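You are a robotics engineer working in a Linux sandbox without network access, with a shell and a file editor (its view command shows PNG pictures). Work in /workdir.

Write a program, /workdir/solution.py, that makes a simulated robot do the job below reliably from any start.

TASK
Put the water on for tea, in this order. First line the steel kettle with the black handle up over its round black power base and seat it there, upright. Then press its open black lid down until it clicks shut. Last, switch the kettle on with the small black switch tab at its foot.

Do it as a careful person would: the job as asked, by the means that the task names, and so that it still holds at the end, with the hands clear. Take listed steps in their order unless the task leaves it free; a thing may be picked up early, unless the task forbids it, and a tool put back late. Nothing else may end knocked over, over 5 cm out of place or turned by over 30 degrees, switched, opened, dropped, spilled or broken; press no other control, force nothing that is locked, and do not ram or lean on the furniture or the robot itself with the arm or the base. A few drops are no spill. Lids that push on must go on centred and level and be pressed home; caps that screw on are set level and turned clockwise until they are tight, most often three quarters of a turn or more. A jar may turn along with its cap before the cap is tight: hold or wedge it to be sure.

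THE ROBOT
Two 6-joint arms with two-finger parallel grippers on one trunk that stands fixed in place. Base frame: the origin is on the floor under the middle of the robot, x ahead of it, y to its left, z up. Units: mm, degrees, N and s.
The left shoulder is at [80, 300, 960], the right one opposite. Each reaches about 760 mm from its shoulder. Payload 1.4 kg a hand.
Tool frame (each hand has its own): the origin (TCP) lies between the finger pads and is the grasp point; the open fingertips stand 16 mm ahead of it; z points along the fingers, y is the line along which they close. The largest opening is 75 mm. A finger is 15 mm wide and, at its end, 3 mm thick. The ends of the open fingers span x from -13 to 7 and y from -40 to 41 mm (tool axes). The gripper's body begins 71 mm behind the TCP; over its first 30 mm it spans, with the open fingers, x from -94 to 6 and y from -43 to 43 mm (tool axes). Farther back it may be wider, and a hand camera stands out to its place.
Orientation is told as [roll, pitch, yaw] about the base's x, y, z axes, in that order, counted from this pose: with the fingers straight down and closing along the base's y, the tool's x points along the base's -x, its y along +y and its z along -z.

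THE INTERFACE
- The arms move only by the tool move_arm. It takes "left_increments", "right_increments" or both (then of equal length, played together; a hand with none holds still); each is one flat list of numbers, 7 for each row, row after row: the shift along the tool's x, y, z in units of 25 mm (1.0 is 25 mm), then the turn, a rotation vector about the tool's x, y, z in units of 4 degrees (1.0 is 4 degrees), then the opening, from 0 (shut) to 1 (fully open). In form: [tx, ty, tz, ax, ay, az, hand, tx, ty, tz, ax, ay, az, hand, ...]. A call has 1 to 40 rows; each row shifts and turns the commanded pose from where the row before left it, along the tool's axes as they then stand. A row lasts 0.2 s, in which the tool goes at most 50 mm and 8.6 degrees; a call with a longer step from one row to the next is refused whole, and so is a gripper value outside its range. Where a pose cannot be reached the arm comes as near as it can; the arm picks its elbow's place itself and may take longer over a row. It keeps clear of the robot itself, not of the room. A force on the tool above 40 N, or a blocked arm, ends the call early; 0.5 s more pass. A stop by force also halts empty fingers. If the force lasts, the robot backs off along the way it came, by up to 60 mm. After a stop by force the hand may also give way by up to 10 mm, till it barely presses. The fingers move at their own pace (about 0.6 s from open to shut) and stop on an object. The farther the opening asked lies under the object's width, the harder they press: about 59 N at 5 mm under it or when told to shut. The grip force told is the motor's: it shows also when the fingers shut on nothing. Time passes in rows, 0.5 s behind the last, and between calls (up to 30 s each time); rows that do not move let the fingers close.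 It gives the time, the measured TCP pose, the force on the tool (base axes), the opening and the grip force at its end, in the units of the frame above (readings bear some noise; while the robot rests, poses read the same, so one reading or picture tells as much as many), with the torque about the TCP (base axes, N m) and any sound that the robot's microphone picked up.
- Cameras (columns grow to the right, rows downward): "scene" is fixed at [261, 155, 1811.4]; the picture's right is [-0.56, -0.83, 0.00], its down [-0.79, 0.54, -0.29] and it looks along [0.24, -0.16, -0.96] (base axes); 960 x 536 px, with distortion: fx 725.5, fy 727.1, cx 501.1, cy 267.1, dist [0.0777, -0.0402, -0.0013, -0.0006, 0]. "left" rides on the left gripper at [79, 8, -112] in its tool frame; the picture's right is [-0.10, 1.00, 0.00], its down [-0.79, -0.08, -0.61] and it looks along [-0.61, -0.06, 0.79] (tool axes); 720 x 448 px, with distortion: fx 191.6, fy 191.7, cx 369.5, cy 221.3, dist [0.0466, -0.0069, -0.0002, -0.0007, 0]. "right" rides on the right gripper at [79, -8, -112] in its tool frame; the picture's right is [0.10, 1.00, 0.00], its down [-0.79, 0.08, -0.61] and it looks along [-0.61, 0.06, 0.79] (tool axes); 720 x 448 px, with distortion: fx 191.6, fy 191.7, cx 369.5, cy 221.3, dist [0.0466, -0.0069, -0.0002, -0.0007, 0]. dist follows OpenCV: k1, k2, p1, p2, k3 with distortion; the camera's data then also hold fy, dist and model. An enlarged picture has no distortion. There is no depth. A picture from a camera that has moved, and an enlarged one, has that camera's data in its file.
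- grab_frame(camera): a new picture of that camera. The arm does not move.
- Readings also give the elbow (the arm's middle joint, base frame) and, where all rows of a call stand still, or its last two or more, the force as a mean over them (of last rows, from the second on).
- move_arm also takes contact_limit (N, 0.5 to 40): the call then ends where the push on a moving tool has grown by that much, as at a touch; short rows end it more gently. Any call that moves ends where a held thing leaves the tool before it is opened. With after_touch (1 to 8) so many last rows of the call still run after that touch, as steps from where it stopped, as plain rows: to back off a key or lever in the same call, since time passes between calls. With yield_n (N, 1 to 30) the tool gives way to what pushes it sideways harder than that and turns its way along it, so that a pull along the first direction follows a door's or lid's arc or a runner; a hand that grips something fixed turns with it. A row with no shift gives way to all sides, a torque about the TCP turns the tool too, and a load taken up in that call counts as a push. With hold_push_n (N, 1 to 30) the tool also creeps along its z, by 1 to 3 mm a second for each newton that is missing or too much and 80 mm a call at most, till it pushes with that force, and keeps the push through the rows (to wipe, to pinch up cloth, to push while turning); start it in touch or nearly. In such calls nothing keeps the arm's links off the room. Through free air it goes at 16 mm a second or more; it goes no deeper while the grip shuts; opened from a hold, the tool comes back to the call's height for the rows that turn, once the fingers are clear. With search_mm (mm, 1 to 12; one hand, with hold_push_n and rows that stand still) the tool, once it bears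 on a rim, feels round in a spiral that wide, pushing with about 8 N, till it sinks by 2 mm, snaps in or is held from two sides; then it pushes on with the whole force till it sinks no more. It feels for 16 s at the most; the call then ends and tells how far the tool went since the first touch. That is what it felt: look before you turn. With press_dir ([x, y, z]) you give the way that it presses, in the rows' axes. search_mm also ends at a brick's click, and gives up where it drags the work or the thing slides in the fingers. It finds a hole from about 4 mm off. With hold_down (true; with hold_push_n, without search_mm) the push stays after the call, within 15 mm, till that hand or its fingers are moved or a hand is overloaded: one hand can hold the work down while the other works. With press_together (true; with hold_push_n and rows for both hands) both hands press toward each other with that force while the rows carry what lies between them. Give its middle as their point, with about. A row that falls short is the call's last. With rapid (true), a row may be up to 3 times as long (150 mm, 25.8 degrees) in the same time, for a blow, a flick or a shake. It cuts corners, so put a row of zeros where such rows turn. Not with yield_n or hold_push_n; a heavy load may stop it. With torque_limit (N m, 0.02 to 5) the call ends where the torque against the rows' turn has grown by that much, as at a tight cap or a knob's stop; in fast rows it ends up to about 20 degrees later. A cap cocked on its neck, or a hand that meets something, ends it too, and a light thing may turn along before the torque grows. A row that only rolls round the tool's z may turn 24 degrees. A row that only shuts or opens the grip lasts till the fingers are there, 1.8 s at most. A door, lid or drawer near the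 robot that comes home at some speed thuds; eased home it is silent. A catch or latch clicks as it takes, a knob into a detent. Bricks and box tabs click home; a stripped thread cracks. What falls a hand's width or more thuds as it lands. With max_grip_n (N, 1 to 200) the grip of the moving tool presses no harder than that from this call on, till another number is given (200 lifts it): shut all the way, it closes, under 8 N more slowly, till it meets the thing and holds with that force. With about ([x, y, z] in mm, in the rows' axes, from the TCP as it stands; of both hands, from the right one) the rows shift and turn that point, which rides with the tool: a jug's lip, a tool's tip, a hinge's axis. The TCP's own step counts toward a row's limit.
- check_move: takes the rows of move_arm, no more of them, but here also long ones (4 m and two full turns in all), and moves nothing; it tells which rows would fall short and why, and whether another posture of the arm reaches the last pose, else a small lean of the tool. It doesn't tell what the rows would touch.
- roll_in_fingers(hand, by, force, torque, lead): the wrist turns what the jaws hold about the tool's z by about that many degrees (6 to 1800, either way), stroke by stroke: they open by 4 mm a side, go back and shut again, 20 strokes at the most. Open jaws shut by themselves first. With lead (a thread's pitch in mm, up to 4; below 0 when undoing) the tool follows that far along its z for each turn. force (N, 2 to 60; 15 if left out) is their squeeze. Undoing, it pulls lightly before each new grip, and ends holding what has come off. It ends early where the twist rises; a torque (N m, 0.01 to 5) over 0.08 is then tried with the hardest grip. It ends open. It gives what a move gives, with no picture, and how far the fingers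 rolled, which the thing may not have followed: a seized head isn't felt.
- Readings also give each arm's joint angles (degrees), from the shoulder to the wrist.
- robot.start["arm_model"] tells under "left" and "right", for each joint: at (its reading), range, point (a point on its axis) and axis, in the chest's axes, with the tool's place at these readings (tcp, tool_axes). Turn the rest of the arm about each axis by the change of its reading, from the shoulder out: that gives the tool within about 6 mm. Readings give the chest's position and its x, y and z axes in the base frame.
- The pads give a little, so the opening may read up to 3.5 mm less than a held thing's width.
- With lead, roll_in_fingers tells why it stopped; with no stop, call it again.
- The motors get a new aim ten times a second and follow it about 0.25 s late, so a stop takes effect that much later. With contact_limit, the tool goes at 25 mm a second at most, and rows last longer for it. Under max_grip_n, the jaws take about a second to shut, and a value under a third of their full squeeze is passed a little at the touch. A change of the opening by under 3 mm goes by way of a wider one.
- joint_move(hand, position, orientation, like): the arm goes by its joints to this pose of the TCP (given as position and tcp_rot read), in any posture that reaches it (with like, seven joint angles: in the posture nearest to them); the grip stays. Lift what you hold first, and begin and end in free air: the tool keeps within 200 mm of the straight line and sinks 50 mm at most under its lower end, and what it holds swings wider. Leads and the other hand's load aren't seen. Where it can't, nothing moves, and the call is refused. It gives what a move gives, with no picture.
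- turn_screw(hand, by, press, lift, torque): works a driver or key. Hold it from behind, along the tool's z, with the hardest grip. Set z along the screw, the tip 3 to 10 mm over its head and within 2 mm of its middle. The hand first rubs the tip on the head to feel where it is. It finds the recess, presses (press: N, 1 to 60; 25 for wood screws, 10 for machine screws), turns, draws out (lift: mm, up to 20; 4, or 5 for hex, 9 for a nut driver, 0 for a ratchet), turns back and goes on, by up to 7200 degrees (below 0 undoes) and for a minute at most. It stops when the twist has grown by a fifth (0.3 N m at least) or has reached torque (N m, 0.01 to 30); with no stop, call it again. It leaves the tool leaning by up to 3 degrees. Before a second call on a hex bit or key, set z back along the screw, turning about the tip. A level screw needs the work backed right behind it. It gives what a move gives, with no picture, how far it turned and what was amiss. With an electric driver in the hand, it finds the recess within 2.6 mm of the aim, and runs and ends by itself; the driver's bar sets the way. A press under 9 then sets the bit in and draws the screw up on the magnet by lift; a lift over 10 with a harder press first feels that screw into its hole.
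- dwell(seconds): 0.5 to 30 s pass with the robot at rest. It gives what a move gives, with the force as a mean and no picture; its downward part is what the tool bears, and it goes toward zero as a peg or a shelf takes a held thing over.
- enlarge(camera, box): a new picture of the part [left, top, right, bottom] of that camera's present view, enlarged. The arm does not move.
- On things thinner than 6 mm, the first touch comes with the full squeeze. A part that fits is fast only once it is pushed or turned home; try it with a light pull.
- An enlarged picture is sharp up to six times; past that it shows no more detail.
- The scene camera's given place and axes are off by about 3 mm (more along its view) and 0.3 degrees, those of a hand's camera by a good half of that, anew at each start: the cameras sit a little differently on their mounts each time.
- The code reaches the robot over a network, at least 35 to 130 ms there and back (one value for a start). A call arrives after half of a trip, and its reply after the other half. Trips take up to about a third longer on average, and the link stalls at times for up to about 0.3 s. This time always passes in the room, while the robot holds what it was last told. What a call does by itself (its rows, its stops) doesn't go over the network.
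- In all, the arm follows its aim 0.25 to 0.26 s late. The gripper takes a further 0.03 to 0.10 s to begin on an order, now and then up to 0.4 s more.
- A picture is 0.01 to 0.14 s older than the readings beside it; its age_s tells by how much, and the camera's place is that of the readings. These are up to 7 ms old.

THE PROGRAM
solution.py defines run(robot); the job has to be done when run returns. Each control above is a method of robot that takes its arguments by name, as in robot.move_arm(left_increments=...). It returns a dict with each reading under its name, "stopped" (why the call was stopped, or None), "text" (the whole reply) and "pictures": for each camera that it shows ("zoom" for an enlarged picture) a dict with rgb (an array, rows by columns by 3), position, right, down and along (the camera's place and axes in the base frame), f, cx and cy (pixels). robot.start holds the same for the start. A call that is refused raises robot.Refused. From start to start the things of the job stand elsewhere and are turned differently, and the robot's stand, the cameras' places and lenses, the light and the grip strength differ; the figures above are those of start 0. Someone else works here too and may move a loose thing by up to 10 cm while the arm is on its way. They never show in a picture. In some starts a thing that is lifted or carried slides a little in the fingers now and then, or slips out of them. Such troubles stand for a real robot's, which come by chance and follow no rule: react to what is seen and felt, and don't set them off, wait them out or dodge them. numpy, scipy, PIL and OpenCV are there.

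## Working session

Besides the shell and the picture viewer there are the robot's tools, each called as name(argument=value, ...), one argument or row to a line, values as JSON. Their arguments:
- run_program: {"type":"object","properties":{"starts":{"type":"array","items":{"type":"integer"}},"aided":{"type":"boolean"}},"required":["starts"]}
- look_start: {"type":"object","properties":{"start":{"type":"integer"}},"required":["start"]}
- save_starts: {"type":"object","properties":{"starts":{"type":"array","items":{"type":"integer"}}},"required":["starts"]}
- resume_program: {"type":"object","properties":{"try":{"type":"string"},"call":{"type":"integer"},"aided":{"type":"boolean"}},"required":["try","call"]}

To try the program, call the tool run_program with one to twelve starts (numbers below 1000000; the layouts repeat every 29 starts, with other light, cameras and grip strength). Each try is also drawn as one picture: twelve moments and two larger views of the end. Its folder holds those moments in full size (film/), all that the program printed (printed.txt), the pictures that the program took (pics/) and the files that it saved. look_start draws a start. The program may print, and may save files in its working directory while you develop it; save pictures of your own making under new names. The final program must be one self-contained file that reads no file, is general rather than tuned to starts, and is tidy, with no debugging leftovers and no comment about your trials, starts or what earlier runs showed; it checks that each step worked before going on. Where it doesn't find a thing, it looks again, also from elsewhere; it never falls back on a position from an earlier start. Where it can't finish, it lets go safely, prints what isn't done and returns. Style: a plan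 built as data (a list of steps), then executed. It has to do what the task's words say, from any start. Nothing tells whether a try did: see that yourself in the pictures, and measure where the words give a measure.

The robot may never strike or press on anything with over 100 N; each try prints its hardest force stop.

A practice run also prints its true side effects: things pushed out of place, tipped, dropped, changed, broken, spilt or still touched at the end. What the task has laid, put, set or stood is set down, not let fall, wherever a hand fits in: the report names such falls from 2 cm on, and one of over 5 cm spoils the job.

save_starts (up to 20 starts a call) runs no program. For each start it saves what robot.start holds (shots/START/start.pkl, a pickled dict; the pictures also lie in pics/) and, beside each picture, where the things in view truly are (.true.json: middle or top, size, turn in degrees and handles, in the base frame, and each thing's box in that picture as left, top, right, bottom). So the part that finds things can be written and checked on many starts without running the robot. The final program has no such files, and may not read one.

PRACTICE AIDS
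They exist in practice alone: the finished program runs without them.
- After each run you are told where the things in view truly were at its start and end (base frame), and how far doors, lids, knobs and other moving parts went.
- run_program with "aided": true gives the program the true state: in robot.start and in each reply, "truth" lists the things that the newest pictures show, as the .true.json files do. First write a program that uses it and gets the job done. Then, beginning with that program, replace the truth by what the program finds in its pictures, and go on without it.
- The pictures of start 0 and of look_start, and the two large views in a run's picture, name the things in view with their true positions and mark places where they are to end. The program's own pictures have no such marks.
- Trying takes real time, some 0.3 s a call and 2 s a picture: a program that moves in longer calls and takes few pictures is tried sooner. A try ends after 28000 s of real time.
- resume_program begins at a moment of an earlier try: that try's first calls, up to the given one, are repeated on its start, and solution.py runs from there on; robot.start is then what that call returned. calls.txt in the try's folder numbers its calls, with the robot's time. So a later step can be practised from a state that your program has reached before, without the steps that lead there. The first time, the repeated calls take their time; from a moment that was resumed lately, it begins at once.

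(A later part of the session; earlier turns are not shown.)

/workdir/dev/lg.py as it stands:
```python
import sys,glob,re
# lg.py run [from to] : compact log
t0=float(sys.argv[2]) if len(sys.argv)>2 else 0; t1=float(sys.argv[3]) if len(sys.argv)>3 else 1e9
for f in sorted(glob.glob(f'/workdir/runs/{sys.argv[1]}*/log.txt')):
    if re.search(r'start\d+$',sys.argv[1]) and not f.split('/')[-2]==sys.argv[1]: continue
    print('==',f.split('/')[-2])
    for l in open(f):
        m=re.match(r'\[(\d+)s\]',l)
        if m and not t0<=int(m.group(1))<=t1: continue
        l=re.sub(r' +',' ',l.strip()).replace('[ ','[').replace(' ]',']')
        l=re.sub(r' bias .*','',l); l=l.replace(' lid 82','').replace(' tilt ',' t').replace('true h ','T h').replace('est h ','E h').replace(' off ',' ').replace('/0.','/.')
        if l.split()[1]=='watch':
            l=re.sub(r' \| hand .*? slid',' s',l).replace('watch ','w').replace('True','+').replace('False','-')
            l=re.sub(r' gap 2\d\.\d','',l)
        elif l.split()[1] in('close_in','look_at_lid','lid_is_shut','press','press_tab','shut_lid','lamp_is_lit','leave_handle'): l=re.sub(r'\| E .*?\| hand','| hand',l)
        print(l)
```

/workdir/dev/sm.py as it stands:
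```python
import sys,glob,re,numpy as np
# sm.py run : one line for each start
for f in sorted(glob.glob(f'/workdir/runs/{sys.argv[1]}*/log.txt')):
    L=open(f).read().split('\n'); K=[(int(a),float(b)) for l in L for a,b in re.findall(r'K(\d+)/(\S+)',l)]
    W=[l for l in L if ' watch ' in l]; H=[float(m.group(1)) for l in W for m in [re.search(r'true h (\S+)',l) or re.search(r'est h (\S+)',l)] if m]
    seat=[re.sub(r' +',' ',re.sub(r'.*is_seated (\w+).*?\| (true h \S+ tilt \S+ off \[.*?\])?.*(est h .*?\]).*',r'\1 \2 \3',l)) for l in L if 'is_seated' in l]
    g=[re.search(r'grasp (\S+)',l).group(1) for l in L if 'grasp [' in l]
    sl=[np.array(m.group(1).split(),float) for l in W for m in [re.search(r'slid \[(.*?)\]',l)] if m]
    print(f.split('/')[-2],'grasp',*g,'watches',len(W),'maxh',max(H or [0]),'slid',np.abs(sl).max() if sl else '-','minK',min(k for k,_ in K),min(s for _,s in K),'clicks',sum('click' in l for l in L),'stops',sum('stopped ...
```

run_program(
  starts=[8,9,10,11,13,14,15,16,17,19],
  aided=true,
)

```text
start 8: the program ran to its end; ended at 323 s after 379 calls; force stops 0; side effects: none; picture: runs/029_start8/film.png
truly, at the start (base frame, mm): kettle middle [555.0, -76.0, 858.0], turned -135.0 degrees; kettle base top [723.0, 160.0, 777.0], turned 48.0 degrees; kettle lid middle [540.0, -92.0, 1016.0], turned to 81.8 degrees (shut 0.0, open 82.0); kettle switch middle [469.0, -25.0, 782.0], turned to 0.0 degrees (shut 0.0, open 14.0); gym card middle [672.0, -206.0, 761.0], turned -130.0 degrees; library card middle [725.0, -259.0, 761.0], turned -135.0 degrees; kettle base middle [723.0, 160.0, 771.0], turned 138.0 degrees; old drive middle [799.0, -318.0, 765.0], turned -50.0 degrees; card shredder power button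 middle [822.0, -182.0, 930.0], slid to -0.0 (shut 0.0, open 2.0)
truly, at the end (base frame, mm): kettle middle [708.0, 150.0, 874.0], turned -134.0 degrees; kettle lid middle [728.0, 170.0, 975.0], turned to -0.0 degrees (shut 0.0, open 82.0); kettle switch middle [622.0, 199.0, 798.0], turned to 0.0 degrees (shut 0.0, open 14.0); kettle base middle [734.0, 173.0, 771.0], turned 143.0 degrees; card shredder middle [834.0, -85.0, 860.0], turned -45.0 degrees; card shredder power button middle [822.0, -182.0, 930.0], slid to -0.0 (shut 0.0, open 2.0); gym card middle [672.0, -206.0, 761.0], turned -130.0 degrees; card shredder cord middle [928.0, 1.0, 813.0]; card shredder plug middle [981.0, 62.0, 890.0], turned -45.0 degrees; library card middle [725.0, -259.0, 761.0], turned -135.0 degrees
truly, parts that move: kettle lid turns from 0 (shut) to 82 (open) degrees: 81.8 at the start, -0 to 81.9 on the way, -0 at the end; kettle switch turns from 0 (shut) to 14 (open) degrees: 0 at the start, 0 to 0 on the way, 0 at the end; card shredder power button slides from 0 (shut) to 2 (open) mm: -0 at the start, -0 to -0 on the way, -0 at the end; drive dock erase button slides from 0 (shut) to 2 (open) mm: -0 at the start, -0 to -0 on the way, -0 at the end
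While trying to seat the kettle on its base: the hand does not see the kettle where it was.
While trying to seat the kettle on its base: the kettle has slid in the fingers.
Not done: seat the kettle on its base; press the lid shut; switch the kettle on.

start 9: the program ran to its end; ended at 106 s after 101 calls; force stops 0; side effects: none; picture: runs/029_start9/film.png
truly, at the start (base frame, mm): kettle middle [538.0, 5.0, 858.0], turned -131.0 degrees; kettle base top [680.0, 243.0, 777.0], turned 129.0 degrees; kettle lid middle [524.0, -12.0, 1016.0], turned to 81.8 degrees (shut 0.0, open 82.0); kettle switch middle [449.0, 50.0, 782.0], turned to 0.0 degrees (shut 0.0, open 14.0); kettle base middle [680.0, 243.0, 771.0], turned -141.0 degrees; gym card middle [675.0, -138.0, 761.0], turned -130.0 degrees; library card middle [728.0, -191.0, 761.0], turned -135.0 degrees; old drive middle [799.0, -247.0, 765.0], turned -50.0 degrees
truly, at the end (base frame, mm): kettle middle [655.0, 221.0, 874.0], turned -139.0 degrees; kettle lid middle [677.0, 239.0, 975.0], turned to -0.0 degrees (shut 0.0, open 82.0); kettle switch middle [575.0, 278.0, 789.0], turned to 14.0 degrees (shut 0.0, open 14.0); kettle base middle [680.0, 243.0, 771.0], turned -141.0 degrees
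truly, parts that move: kettle lid turns from 0 (shut) to 82 (open) degrees: 81.8 at the start, -0 to 81.9 on the way, -0 at the end; kettle switch turns from 0 (shut) to 14 (open) degrees: 0 at the start, 0 to 14 on the way, 14 at the end; card shredder power button slides from 0 (shut) to 2 (open) mm: -0 at the start, -0 to -0 on the way, -0 at the end; drive dock erase button slides from 0 (shut) to 2 (open) mm: -0 at the start, -0 to -0 on the way, -0 at the end
The kettle is on its base, shut and switched on.

start 10: the program ran to its end; ended at 105 s after 108 calls; force stops 0; side effects: none; picture: runs/029_start10/film.png
truly, at the start (base frame, mm): kettle middle [541.0, -17.0, 858.0], turned 178.0 degrees; kettle base top [747.0, 161.0, 777.0], turned 68.0 degrees; kettle lid middle [519.0, -16.0, 1016.0], turned to 81.8 degrees (shut 0.0, open 82.0); kettle switch middle [520.0, 81.0, 782.0], turned to 0.0 degrees (shut 0.0, open 14.0); gym card middle [682.0, -132.0, 761.0], turned -130.0 degrees; library card middle [735.0, -185.0, 761.0], turned -135.0 degrees; kettle base middle [747.0, 161.0, 771.0], turned 158.0 degrees; old drive middle [799.0, -318.0, 765.0], turned -50.0 degrees; card shredder power button middle [822.0, -182.0, 930.0], slid to -0.0 (shut 0.0, open 2.0)
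truly, at the end (base frame, mm): kettle middle [722.0, 144.0, 874.0], turned -146.0 degrees; kettle lid middle [745.0, 159.0, 975.0], turned to -0.0 degrees (shut 0.0, open 82.0); kettle switch middle [649.0, 209.0, 789.0], turned to 14.0 degrees (shut 0.0, open 14.0); kettle base middle [747.0, 161.0, 771.0], turned 158.0 degrees; card shredder middle [834.0, -85.0, 860.0], turned -45.0 degrees
truly, parts that move: kettle lid turns from 0 (shut) to 82 (open) degrees: 81.8 at the start, -0 to 81.9 on the way, -0 at the end; kettle switch turns from 0 (shut) to 14 (open) degrees: 0 at the start, 0 to 14 on the way, 14 at the end; card shredder power button slides from 0 (shut) to 2 (open) mm: -0 at the start, -0 to -0 on the way, -0 at the end
The kettle is on its base, shut and switched on.

start 11: the program ran to its end; ended at 115 s after 108 calls; force stops 0; side effects: none; picture: runs/029_start11/film.png
truly, at the start (base frame, mm): kettle middle [493.0, -84.0, 858.0], turned -135.0 degrees; kettle base top [629.0, 137.0, 777.0], turned -86.0 degrees; kettle lid middle [478.0, -100.0, 1016.0], turned to 81.8 degrees (shut 0.0, open 82.0); kettle switch middle [407.0, -33.0, 782.0], turned to 0.0 degrees (shut 0.0, open 14.0); gym card middle [610.0, -214.0, 761.0], turned -130.0 degrees; library card middle [663.0, -267.0, 761.0], turned -135.0 degrees; kettle base middle [629.0, 137.0, 771.0], turned 4.0 degrees; old drive middle [728.0, -318.0, 765.0], turned -50.0 degrees; card shredder power button middle [752.0, -182.0, 930.0], slid to -0.0 (shut 0.0, open 2.0); card shredder middle [764.0, -85.0, 860.0], turned -45.0 degrees; backup drive middle [799.0, -389.0, 765.0], turned -45.0 degrees
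truly, at the end (base frame, mm): kettle middle [603.0, 121.0, 874.0], turned -150.0 degrees; kettle lid middle [628.0, 135.0, 975.0], turned to -0.0 degrees (shut 0.0, open 82.0); kettle switch middle [536.0, 193.0, 789.0], turned to 14.0 degrees (shut 0.0, open 14.0); kettle base middle [629.0, 137.0, 771.0], turned 4.0 degrees; gym card middle [610.0, -214.0, 761.0], turned -130.0 degrees; library card middle [663.0, -267.0, 761.0], turned -135.0 degrees; old drive middle [728.0, -318.0, 765.0], turned -50.0 degrees; card shredder middle [764.0, -85.0, 860.0], turned -45.0 degrees
truly, parts that move: kettle lid turns from 0 (shut) to 82 (open) degrees: 81.8 at the start, -0 to 82 on the way, -0 at the end; kettle switch turns from 0 (shut) to 14 (open) degrees: 0 at the start, 0 to 14 on the way, 14 at the end; card shredder power button slides from 0 (shut) to 2 (open) mm: -0 at the start, -0 to -0 on the way, -0 at the end; drive dock erase button slides from 0 (shut) to 2 (open) mm: -0 at the start, -0 to -0 on the way, -0 at the end
The kettle is on its base, shut and switched on.

start 13: the program ran to its end; ended at 116 s after 124 calls; force stops 0; side effects: none; picture: runs/029_start13/film.png
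truly, at the start (base frame, mm): kettle middle [547.0, -68.0, 858.0], turned -135.0 degrees; kettle base top [682.0, 150.0, 777.0], turned 148.0 degrees; kettle lid middle [532.0, -84.0, 1016.0], turned to 81.8 degrees (shut 0.0, open 82.0); kettle switch middle [462.0, -17.0, 782.0], turned to 0.0 degrees (shut 0.0, open 14.0); gym card middle [665.0, -198.0, 761.0], turned -130.0 degrees; kettle base middle [682.0, 150.0, 771.0], turned -122.0 degrees; library card middle [718.0, -251.0, 761.0], turned -135.0 degrees; old drive middle [799.0, -318.0, 765.0], turned -50.0 degrees; card shredder power button middle [822.0, -182.0, 930.0], slid to -0.0 (shut 0.0, open 2.0)
truly, at the end (base frame, mm): kettle middle [657.0, 131.0, 874.0], turned -147.0 degrees; kettle lid middle [680.0, 146.0, 975.0], turned to -0.0 degrees (shut 0.0, open 82.0); kettle switch middle [585.0, 199.0, 789.0], turned to 14.0 degrees (shut 0.0, open 14.0); kettle base middle [682.0, 150.0, 771.0], turned -122.0 degrees; gym card middle [665.0, -198.0, 761.0], turned -130.0 degrees; library card middle [718.0, -251.0, 761.0], turned -135.0 degrees
truly, parts that move: kettle lid turns from 0 (shut) to 82 (open) degrees: 81.8 at the start, -0 to 82 on the way, -0 at the end; kettle switch turns from 0 (shut) to 14 (open) degrees: 0 at the start, 0 to 14 on the way, 14 at the end; card shredder power button slides from 0 (shut) to 2 (open) mm: -0 at the start, -0 to -0 on the way, -0 at the end; drive dock erase button slides from 0 (shut) to 2 (open) mm: -0 at the start, -0 to -0 on the way, -0 at the end
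The kettle is on its base, shut and switched on.

start 14: the program ran to its end; ended at 104 s after 106 calls; force stops 0; side effects: none; picture: runs/029_start14/film.png
truly, at the start (base frame, mm): kettle middle [509.0, -101.0, 858.0], turned -135.0 degrees; kettle base top [672.0, 139.0, 777.0], turned -5.0 degrees; kettle lid middle [494.0, -116.0, 1016.0], turned to 81.8 degrees (shut 0.0, open 82.0); kettle switch middle [424.0, -49.0, 782.0], turned to 0.0 degrees (shut 0.0, open 14.0); gym card middle [626.0, -231.0, 761.0], turned -130.0 degrees; library card middle [680.0, -284.0, 761.0], turned -135.0 degrees; kettle base middle [672.0, 139.0, 771.0], turned 85.0 degrees; old drive middle [764.0, -354.0, 765.0], turned -50.0 degrees; card shredder power button middle [787.0, -217.0, 930.0], slid to -0.0 (shut 0.0, open 2.0); card shredder middle [799.0, -120.0, 860.0], turned -45.0 degrees
truly, at the end (base frame, mm): kettle middle [645.0, 123.0, 874.0], turned -149.0 degrees; kettle lid middle [669.0, 137.0, 975.0], turned to -0.0 degrees (shut 0.0, open 82.0); kettle switch middle [575.0, 192.0, 789.0], turned to 14.0 degrees (shut 0.0, open 14.0); kettle base middle [672.0, 139.0, 771.0], turned 85.0 degrees; gym card middle [626.0, -231.0, 761.0], turned -130.0 degrees; library card middle [680.0, -284.0, 761.0], turned -135.0 degrees; old drive middle [764.0, -354.0, 765.0], turned -50.0 degrees
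truly, parts that move: kettle lid turns from 0 (shut) to 82 (open) degrees: 81.8 at the start, -0 to 82 on the way, -0 at the end; kettle switch turns from 0 (shut) to 14 (open) degrees: 0 at the start, 0 to 14 on the way, 14 at the end; card shredder power button slides from 0 (shut) to 2 (open) mm: -0 at the start, -0 to -0 on the way, -0 at the end; drive dock erase button slides from 0 (shut) to 2 (open) mm: -0 at the start, -0 to -0 on the way, -0 at the end
The kettle is on its base, shut and switched on.

start 15: the program ran to its end; ended at 157 s after 166 calls; force stops 0; side effects: none; picture: runs/029_start15/film.png
truly, at the start (base frame, mm): kettle middle [517.0, 24.0, 858.0], turned 131.0 degrees; kettle base top [683.0, 240.0, 777.0], turned -122.0 degrees; kettle lid middle [502.0, 40.0, 1016.0], turned to 81.8 degrees (shut 0.0, open 82.0); kettle switch middle [574.0, 105.0, 782.0], turned to 0.0 degrees (shut 0.0, open 14.0); kettle base middle [683.0, 240.0, 771.0], turned -32.0 degrees; gym card middle [677.0, -65.0, 761.0], turned -130.0 degrees; library card middle [730.0, -118.0, 761.0], turned -135.0 degrees; old drive middle [799.0, -247.0, 765.0], turned -50.0 degrees
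truly, at the end (base frame, mm): kettle middle [483.0, 3.0, 858.0], turned 109.0 degrees; kettle base top [683.0, 240.0, 777.0], turned -122.0 degrees; kettle lid middle [492.0, -24.0, 959.0], turned to -0.0 degrees (shut 0.0, open 82.0); kettle switch middle [567.0, 57.0, 782.0], turned to 0.0 degrees (shut 0.0, open 14.0); kettle base middle [683.0, 240.0, 771.0], turned -32.0 degrees; gym card middle [677.0, -65.0, 761.0], turned -130.0 degrees; card shredder middle [834.0, -14.0, 860.0], turned -45.0 degrees; library card middle [730.0, -118.0, 761.0], turned -135.0 degrees; card shredder power button middle [822.0, -111.0, 930.0], slid to -0.0 (shut 0.0, open 2.0)
truly, parts that move: kettle lid turns from 0 (shut) to 82 (open) degrees: 81.8 at the start, -0 to 81.9 on the way, -0 at the end; kettle switch turns from 0 (shut) to 14 (open) degrees: 0 at the start, 0 to 0 on the way, 0 at the end; card shredder power button slides from 0 (shut) to 2 (open) mm: -0 at the start, -0 to -0 on the way, -0 at the end
While trying to seat the kettle on its base: the base is not under the kettle.
While trying to seat the kettle on its base: the hand does not see the kettle where it was.
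While trying to seat the kettle on its base: the kettle is out of reach.
While trying to seat the kettle on its base: the kettle is out of reach.
While trying to seat the kettle on its base: the kettle is out of reach.
While trying to seat the kettle on its base: the kettle is out of reach.
Not done: seat the kettle on its base; press the lid shut; switch the kettle on.

start 16: the program ran to its end; ended at 106 s after 106 calls; force stops 0; side effects: none; picture: runs/029_start16/film.png
truly, at the start (base frame, mm): kettle middle [546.0, -49.0, 858.0], turned -159.0 degrees; kettle base top [725.0, 182.0, 777.0], turned -45.0 degrees; kettle lid middle [526.0, -57.0, 1016.0], turned to 81.8 degrees (shut 0.0, open 82.0); kettle switch middle [488.0, 32.0, 782.0], turned to 0.0 degrees (shut 0.0, open 14.0); gym card middle [668.0, -201.0, 761.0], turned -130.0 degrees; library card middle [721.0, -254.0, 761.0], turned -135.0 degrees; kettle base middle [725.0, 182.0, 771.0], turned 46.0 degrees; old drive middle [799.0, -318.0, 765.0], turned -50.0 degrees; card shredder power button middle [822.0, -182.0, 930.0], slid to -0.0 (shut 0.0, open 2.0)
truly, at the end (base frame, mm): kettle middle [700.0, 162.0, 874.0], turned -144.0 degrees; kettle lid middle [723.0, 178.0, 975.0], turned to -0.0 degrees (shut 0.0, open 82.0); kettle switch middle [624.0, 225.0, 789.0], turned to 14.0 degrees (shut 0.0, open 14.0); kettle base middle [725.0, 182.0, 771.0], turned 45.0 degrees; gym card middle [668.0, -201.0, 761.0], turned -130.0 degrees; library card middle [721.0, -254.0, 761.0], turned -135.0 degrees
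truly, parts that move: kettle lid turns from 0 (shut) to 82 (open) degrees: 81.8 at the start, -0 to 82 on the way, -0 at the end; kettle switch turns from 0 (shut) to 14 (open) degrees: 0 at the start, 0 to 14 on the way, 14 at the end; card shredder power button slides from 0 (shut) to 2 (open) mm: -0 at the start, -0 to -0 on the way, -0 at the end
The kettle is on its base, shut and switched on.

start 17: the program ran to its end; ended at 121 s after 123 calls; force stops 0; side effects: none; picture: runs/029_start17/film.png
truly, at the start (base frame, mm): kettle middle [546.0, -67.0, 858.0], turned -135.0 degrees; kettle base top [690.0, 211.0, 777.0], turned 40.0 degrees; kettle lid middle [531.0, -83.0, 1016.0], turned to 81.8 degrees (shut 0.0, open 82.0); kettle switch middle [461.0, -16.0, 782.0], turned to 0.0 degrees (shut 0.0, open 14.0); gym card middle [664.0, -197.0, 761.0], turned -130.0 degrees; kettle base middle [690.0, 211.0, 771.0], turned 130.0 degrees; library card middle [717.0, -250.0, 761.0], turned -135.0 degrees; old drive middle [799.0, -318.0, 765.0], turned -50.0 degrees; card shredder power button middle [822.0, -182.0, 930.0], slid to -0.0 (shut 0.0, open 2.0)
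truly, at the end (base frame, mm): kettle middle [665.0, 189.0, 874.0], turned -142.0 degrees; kettle lid middle [688.0, 206.0, 975.0], turned to -0.0 degrees (shut 0.0, open 82.0); kettle switch middle [588.0, 250.0, 789.0], turned to 14.0 degrees (shut 0.0, open 14.0); kettle base middle [690.0, 211.0, 771.0], turned 130.0 degrees; gym card middle [664.0, -197.0, 761.0], turned -130.0 degrees; library card middle [717.0, -250.0, 761.0], turned -135.0 degrees
truly, parts that move: kettle lid turns from 0 (shut) to 82 (open) degrees: 81.8 at the start, -0 to 81.9 on the way, -0 at the end; kettle switch turns from 0 (shut) to 14 (open) degrees: 0 at the start, 0 to 14 on the way, 14 at the end; card shredder power button slides from 0 (shut) to 2 (open) mm: -0 at the start, -0 to -0 on the way, -0 at the end; drive dock erase button slides from 0 (shut) to 2 (open) mm: -0 at the start, -0 to -0 on the way, -0 at the end
The kettle is on its base, shut and switched on.

start 19: the program ran to its end; ended at 109 s after 110 calls; force stops 0; side effects: none; picture: runs/029_start19/film.png
truly, at the start (base frame, mm): kettle middle [484.0, -41.0, 858.0], turned 149.0 degrees; kettle base top [660.0, 155.0, 777.0], turned 63.0 degrees; kettle lid middle [465.0, -31.0, 1016.0], turned to 81.8 degrees (shut 0.0, open 82.0); kettle switch middle [513.0, 54.0, 782.0], turned to 0.0 degrees (shut 0.0, open 14.0); gym card middle [581.0, -185.0, 761.0], turned -130.0 degrees; library card middle [634.0, -238.0, 761.0], turned -135.0 degrees; kettle base middle [660.0, 155.0, 771.0], turned 153.0 degrees; old drive middle [764.0, -354.0, 765.0], turned -50.0 degrees; card shredder power button middle [787.0, -217.0, 930.0], slid to -0.0 (shut 0.0, open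 2.0); card shredder middle [799.0, -120.0, 860.0], turned -45.0 degrees
truly, at the end (base frame, mm): kettle middle [634.0, 138.0, 874.0], turned -148.0 degrees; kettle base top [660.0, 155.0, 777.0], turned 63.0 degrees; kettle lid middle [658.0, 152.0, 975.0], turned to -0.0 degrees (shut 0.0, open 82.0); kettle switch middle [564.0, 207.0, 789.0], turned to 14.0 degrees (shut 0.0, open 14.0); kettle base middle [660.0, 155.0, 771.0], turned 153.0 degrees; gym card middle [581.0, -185.0, 761.0], turned -130.0 degrees; library card middle [634.0, -238.0, 761.0], turned -135.0 degrees; old drive middle [764.0, -354.0, 765.0], turned -50.0 degrees
truly, parts that move: kettle lid turns from 0 (shut) to 82 (open) degrees: 81.8 at the start, -0 to 82 on the way, -0 at the end; kettle switch turns from 0 (shut) to 14 (open) degrees: 0 at the start, 0 to 14 on the way, 14 at the end; card shredder power button slides from 0 (shut) to 2 (open) mm: -0 at the start, -0 to -0 on the way, -0 at the end
The kettle is on its base, shut and switched on.
```

```bash
cd /workdir; python3 dev/sm.py 029 | cut -c1-215;  python3 dev/lg.py 029_start8 28 150 | grep -v close_in; python3 dev/lg.py 029_start15 25 125 | grep -v "close_in K"
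```

```text
029_start10 grasp [0] watches 12 maxh 43.0 slid 0.6 minK 56 0.88 clicks 2 stops 0 refused 0 trouble 0 | True true h 16 tilt 0.1 off [1.1 0.4] est h 17 tilt 0.0/0.6 off [1.6 0.9] [105s] real 254 cpu 29
029_start11 grasp [4] watches 11 maxh 40.0 slid 4.9 minK 70 0.86 clicks 2 stops 0 refused 0 trouble 0 | True true h 16 tilt 0.0 off [1.6 0.1] est h 17 tilt 0.0/0.5 off [2. 0.5] [115s] real 282 cpu 31
029_start13 grasp [0] watches 14 maxh 36.0 slid 5.1 minK 47 0.57 clicks 2 stops 0 refused 0 trouble 0 | True true h 16 tilt 0.2 off [ 1.6 -2.2] est h 17 tilt 0.0/0.4 off [ 1.9 -1.2] [116s] real 301 cpu 34
029_start14 grasp [0] watches 11 maxh 40.0 slid 2.5 minK 66 0.85 clicks 2 stops 0 refused 0 trouble 0 | True true h 16 tilt 0.2 off [0.5 0.2] est h 16 tilt 0.0/0.4 off [0.8 1.2] [104s] real 250 cpu 29
029_start15 grasp [3] [3] watches 15 maxh 41.0 slid 4.6 minK 44 0.45 clicks 1 stops 0 refused 0 trouble 6 | False true h 0 tilt 0.1 off [-175.5 -243.8] est h 3 tilt 2.1/0.5 off [-142. -239.5] ; False true h -0 tilt 
029_start16 grasp [0] watches 12 maxh 44.0 slid 2.6 minK 64 0.9 clicks 2 stops 0 refused 0 trouble 0 | True true h 16 tilt 0.1 off [ 0.4 -0.9] est h 16 tilt 0.0/0.7 off [1.6 0. ] [106s] real 272 cpu 32
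029_start17 grasp [0] watches 13 maxh 47.0 slid 2.6 minK 50 0.74 clicks 2 stops 0 refused 0 trouble 0 | True true h 16 tilt 0.1 off [ 0.1 -2.3] est h 16 tilt 0.0/0.2 off [-0.3 -1.1] [121s] real 283 cpu 32
029_start19 grasp [0] watches 12 maxh 35.0 slid 2.3 minK 72 0.85 clicks 2 stops 0 refused 0 trouble 0 | True true h 16 tilt 0.1 off [ 0.8 -0.5] est h 17 tilt 0.0/0.4 off [0.8 0.6] [109s] real 226 cpu 24
029_start8 grasp [0] [0] [0] [0] [0] [0] watches 35 maxh 50.0 slid 15.8 minK 29 0.33 clicks 0 stops 0 refused 0 trouble 2 | False true h -0 tilt 0.2 off [-201. -274.5] est h 49 tilt 9.4/0.0 off [-122. -239.4] ; Fals
029_start9 grasp [0] watches 10 maxh 43.0 slid 2.8 minK 69 0.88 clicks 2 stops 0 refused 0 trouble 0 | True true h 16 tilt 0.2 off [-0.7 -1.2] est h 17 tilt 0.0/0.5 off [-1. -0.3] [106s] real 269 cpu 29
== 029_start8
[38s] take_handle K98/.95 | T h0 t0.2 [-146.3 -214.6] | E h-0 t0.7/.0 [-147.4 -215.5] | hand [91.9 -5.3 179.6] slid [-0.9 1.1 -1.5] gap 26.6
[40s] lift_kettle | T h2 t1.3 [-150.8 -212.5] | E h11 t1.9/.0 [-147.5 -207.2] | hand [88.7 -5.8 189.9] slid [-0.9 1.1 -1.5] gap 26.0
[40s] w- K92/.93 K83/.99 B55/.61 | T h2 t1.4 [-150.8 -213.2] | E h6 t1.1/.0 [-151.7 -214.7] s [-1.8 2.9 -1.8]
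[42s] w- K93/.92 K86/.99 B60/.67 | T h31 t1.0 [-149.4 -210.] | E h34 t0.9/.0 [-150.1 -212.] s [-1.8 2.9 -1.8]
[44s] w- K91/.92 K81/.99 B52/.58 | T h33 t0.7 [-131.1 -180.9] | E h36 t0.4/.0 [-132.4 -181.8] s [-1.7 3. -1.9]
[45s] w- K93/.93 K80/.96 B36/.47 | T h32 t0.7 [-114.4 -154.] | E h36 t0.6/.0 [-109. -142.3] s [-1.7 2.9 -1.9]
[47s] wTROUBLE the hand does not see the kettle where it was K29/.33 K35/.38 | T h36 t28.6 [-147.9 -172.1] lid -0 | E h63 t3.3/.0 [-73.3 -109.6] s [-1.7 2.9 -1.9] gap 44.4
[65s] set_down | T h17 t13.8 [-191.8 -282.7] lid -0 | E h49 t9.4/.0 [-122. -239.4] | hand [92.1 -5. 180.7]
[69s] let_go | T h-0 t0.2 [-201. -274.5] lid -0 | E h49 t9.4/.0 [-122. -239.4] | hand [175. -75.3 182.6]
[69s] is_seated False | T h-0 t0.2 [-201. -274.5] lid -0 | E h49 t9.4/.0 [-122. -239.4] | hand [175. -75.3 182.6]
[70s] survey K86/.77 B81/.90 | T h-0 t0.2 [-201. -274.5] lid -0 | E h2 t0.6/.0 [-201.6 -275.6] | hand [175. -75.3 182.6]
[84s] survey B81/.90 | T h-0 t0.2 [-201. -274.5] lid -0 | E h6 t0.8/.0 [-202.4 -275.7] | hand [193.3 -91.8 368.]
[86s] approach_handle | T h-0 t0.2 [-201. -274.5] lid -0 | E h6 t0.8/.0 [-202.4 -275.7] | hand [207.3 -83. 151.9] grasp [0] q [71. 36. 105. -26. 156. 102.]
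[98s] take_handle K78/.78 | T h-0 t0.1 [-202.9 -275.8] lid -0 | E h6 t0.8/.0 [-202.4 -275.7] | hand [89.6 -3.9 179.] slid [-1.5 0.4 -1.8] gap 26.0
[100s] lift_kettle | T h3 t1.9 [-208.5 -272.] lid -0 | E h16 t2.1/.0 [-203.6 -266.2] | hand [86.5 -5. 188.6] slid [-1.5 0.4 -1.8] gap 25.5
[100s] w- K76/.79 K55/.69 B62/.69 | T h6 t1.7 [-208.5 -272.6] lid -0 | E h30 t0.6/.0 [-210.3 -274.4] s [-2.4 1.9 -1.8]
[102s] w- K77/.78 K69/.90 B63/.70 | T h7 t2.0 [-187.1 -241.3] lid -0 | E h33 t1.0/.0 [-190. -244.3] s [-2.2 2.2 -1.9]
[104s] wTROUBLE the kettle has slid in the fingers K42/.50 K56/.68 K57/.55 B61/.68 | T h18 t11.9 [-184.9 -232.] lid -0 | E h43 t12.8/.0 [-187.3 -246.2] s [-4.2 15.8 -1.6] gap 35.4
[117s] set_down | T h-0 t0.2 [-173. -243.8] lid -0 | E h10 t3.5/.0 [-184.7 -257.8] | hand [87.9 -2.9 183.1]
[121s] let_go | T h-0 t0.2 [-173. -243.8] lid -0 | E h10 t3.5/.0 [-184.7 -257.8] | hand [154.7 -69.2 185.4]
[121s] is_seated False | T h-0 t0.2 [-173. -243.8] lid -0 | E h10 t3.5/.0 [-184.7 -257.8] | hand [154.7 -69.2 185.4]
[122s] survey B79/.88 | T h-0 t0.2 [-173. -243.8] lid -0 | E h14 t0.8/.0 [-174.7 -246.2] | hand [154.7 -69.2 185.4]
[124s] survey B83/.92 | T h-0 t0.2 [-173. -243.8] lid -0 | E h19 t1.2/.0 [-175.6 -245.9] | hand [127.3 -97.1 420.8]
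[126s] approach_handle | T h-0 t0.2 [-173. -243.8] lid -0 | E h19 t1.2/.0 [-175.6 -245.9] | hand [137.7 -72.7 198.] grasp [0] q [66. 31. 113. -31. 150. 97.]
[142s] take_handle K80/.79 | T h0 t0.0 [-174.4 -245.3] lid -0 | E h19 t1.2/.0 [-175.6 -245.9] | hand [90.5 -3.1 178.4] slid [-2.1 0.9 -2.1] gap 26.5
[144s] lift_kettle | T h2 t1.4 [-178.2 -248.2] lid -0 | E h31 t1.4/.0 [-175.1 -241.6] | hand [88.3 -2.1 189.5] slid [-2.1 0.9 -2.1] gap 26.0
[144s] w- K79/.80 K61/.85 B63/.70 | T h2 t1.7 [-178.4 -249.2] lid -0 | E h32 t1.0/.0 [-182.1 -251.2] s [-2.8 2.4 -2.2]
[146s] w- K78/.80 K56/.81 B60/.67 | T h3 t2.0 [-159.3 -216.7] lid -0 | E h37 t0.8/.0 [-162.6 -220.6] s [-2.8 2.9 -2.4]
[148s] w- K75/.77 K59/.83 B60/.67 | T h2 t1.8 [-141.2 -191.7] lid -0 | E h35 t0.5/.0 [-145. -195.2] s [-2.9 2.9 -2.3]
[150s] w- K76/.78 K56/.81 B46/.51 | T h2 t1.7 [-120.3 -161.8] lid -0 | E h35 t0.2/.0 [-124.9 -165.9] s [-2.7 2.6 -2.4]
== 029_start15
[34s] take_handle K101/.89 | T h0 t0.1 [-146. -240.1] | E h-1 t0.4/.0 [-146.7 -241.7] | hand [94.3 -2.5 178.6] slid [-0.8 0.3 -0.5] gap 25.0
[37s] lift_kettle | T h8 t1.1 [-150.4 -238.2] | E h17 t1.2/.0 [-143.8 -241.9] | hand [93. -3.7 194.9] slid [-0.8 0.3 -0.5] gap 25.0
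[37s] w- K98/.88 K92/.98 B66/.73 | T h8 t1.5 [-152.1 -238.1] | E h10 t1.0/.0 [-152.5 -238.8] s [-1.1 1.3 0.4]
[38s] w- K96/.86 K93/.93 B70/.78 | T h38 t1.6 [-143.5 -238.8] | E h39 t1.7/.0 [-143.6 -240.1] s [-1.3 2. 1.2]
[40s] w- K104/.96 K84/.86 B67/.74 | T h33 t1.7 [-117. -199.9] | E h36 t1.4/.0 [-117.8 -201.2] s [-1.7 2.7 2.3]
[42s] w- K97/.96 K83/.84 B68/.76 | T h33 t1.6 [-97.4 -168.6] | E h35 t1.4/.0 [-98.2 -170.5] s [-2. 3. 2.8]
[44s] w- K89/.94 K73/.92 B53/.67 | T h34 t1.4 [-80.8 -138.] | E h36 t0.9/.0 [-80.3 -138.8] s [-2.2 3.4 3.3]
[46s] w- K84/.88 K67/.97 B44/.67 | T h32 t1.4 [-66.2 -106.7] | E h36 t0.8/.0 [-66.1 -107.8] s [-2.4 3.6 3.7]
[48s] w- K86/.89 K99/1.00 | T h31 t1.8 [-51.1 -76.8] | E h32 t1.2/.0 [-51.6 -77.4] s [-2.1 4.3 3.8]
[49s] w- K88/.89 K103/1.00 | T h37 t1.2 [-35.9 -51.] | E h36 t1.1/.0 [-37. -51.2] s [-2.2 4.3 4.]
[51s] w+ K87/.86 K108/1.00 B19/.86 | T h34 t1.0 [-26.3 -35.] | E h34 t0.6/.5 [-25.7 -34.2] s [-2.4 4.3 4.1]
[52s] w- K94/.91 K108/.97 B12/.86 B12/.86 | T h39 t1.1 [-12.9 -18.] | E h38 t0.7/.5 [-12.6 -16.9] s [-2.2 4.4 4.2]
[54s] w- K95/.94 K98/.98 B12/.86 B12/.86 | T h38 t0.9 [-3.2 1.2] | E h35 t0.5/.5 [-2.7 1.6] s [-2.2 4.6 4.3]
[56s] w- K95/.94 K97/.98 B19/.51 B11/.85 B11/.85 | T h41 t0.5 [-0.1 -2.] | E h40 t0.6/.5 [0.3 -0.8] s [-2.1 4.5 4.4]
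[58s] w- K95/.94 K95/.97 B23/.62 B10/.77 B10/.77 | T h41 t0.3 [-0.2 -1.3] | E h39 t0.6/.5 [0.3 -0.7] s [-2.1 4.6 4.3]
[60s] wTROUBLE the base is not under the kettle K95/.94 K95/.98 B24/.65 B10/.77 B10/.77 | T h41 t0.1 [0. -0.9] | E h39 t0.6/.5 [0.1 -0.8] s [-2.2 4.6 4.4]
[78s] reply ['heard: click']
[78s] set_down | T h0 t0.1 [-175.5 -243.8] lid -0 | E h3 t2.1/.5 [-142. -239.5] | hand [94.7 -2.9 179.2]
[82s] let_go | T h0 t0.1 [-175.5 -243.8] lid -0 | E h3 t2.1/.5 [-142. -239.5] | hand [178.8 -39.7 202.]
[82s] is_seated False | T h0 t0.1 [-175.5 -243.8] lid -0 | E h3 t2.1/.5 [-142. -239.5] | hand [178.8 -39.7 202.]
[83s] survey B81/.90 | T h0 t0.1 [-175.5 -243.8] lid -0 | E h12 t0.9/.0 [-176.6 -244.3] | hand [178.8 -39.7 202.]
[89s] survey B80/.89 | T h0 t0.1 [-175.5 -243.8] lid -0 | E h26 t1.2/.0 [-176.9 -243.5] | hand [198.6 9.4 390.6]
[95s] survey B81/.90 | T h0 t0.1 [-175.5 -243.8] lid -0 | E h35 t1.3/.0 [-177.1 -242.4] | hand [201.5 10.6 399.5]
[97s] approach_handle | T h0 t0.1 [-175.5 -243.8] lid -0 | E h35 t1.3/.0 [-177.1 -242.4] | hand [171.6 -53. 213.6] grasp [3] q [-3. 40. 69. 76. 18. -36.]
[112s] take_handle K81/.70 | T h0 t0.1 [-176. -243.2] lid -0 | E h35 t1.3/.0 [-177.1 -242.4] | hand [97.5 -4.2 178.8] slid [-0.4 0.1 -0.4] gap 24.9
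[115s] lift_kettle | T h10 t8.1 [-194. -226.9] lid -0 | E h70 t4.4/.0 [-157.9 -248.1] | hand [91.1 -10.6 206.8] slid [-0.4 0.1 -0.4] gap 25.5
[115s] wTROUBLE the hand does not see the kettle where it was K44/.45 K55/.53 | T h10 t8.1 [-194.6 -226.6] lid -0 | E h70 t4.4/.0 [-157.9 -248.1] s [-0.4 0.1 -0.4]
```

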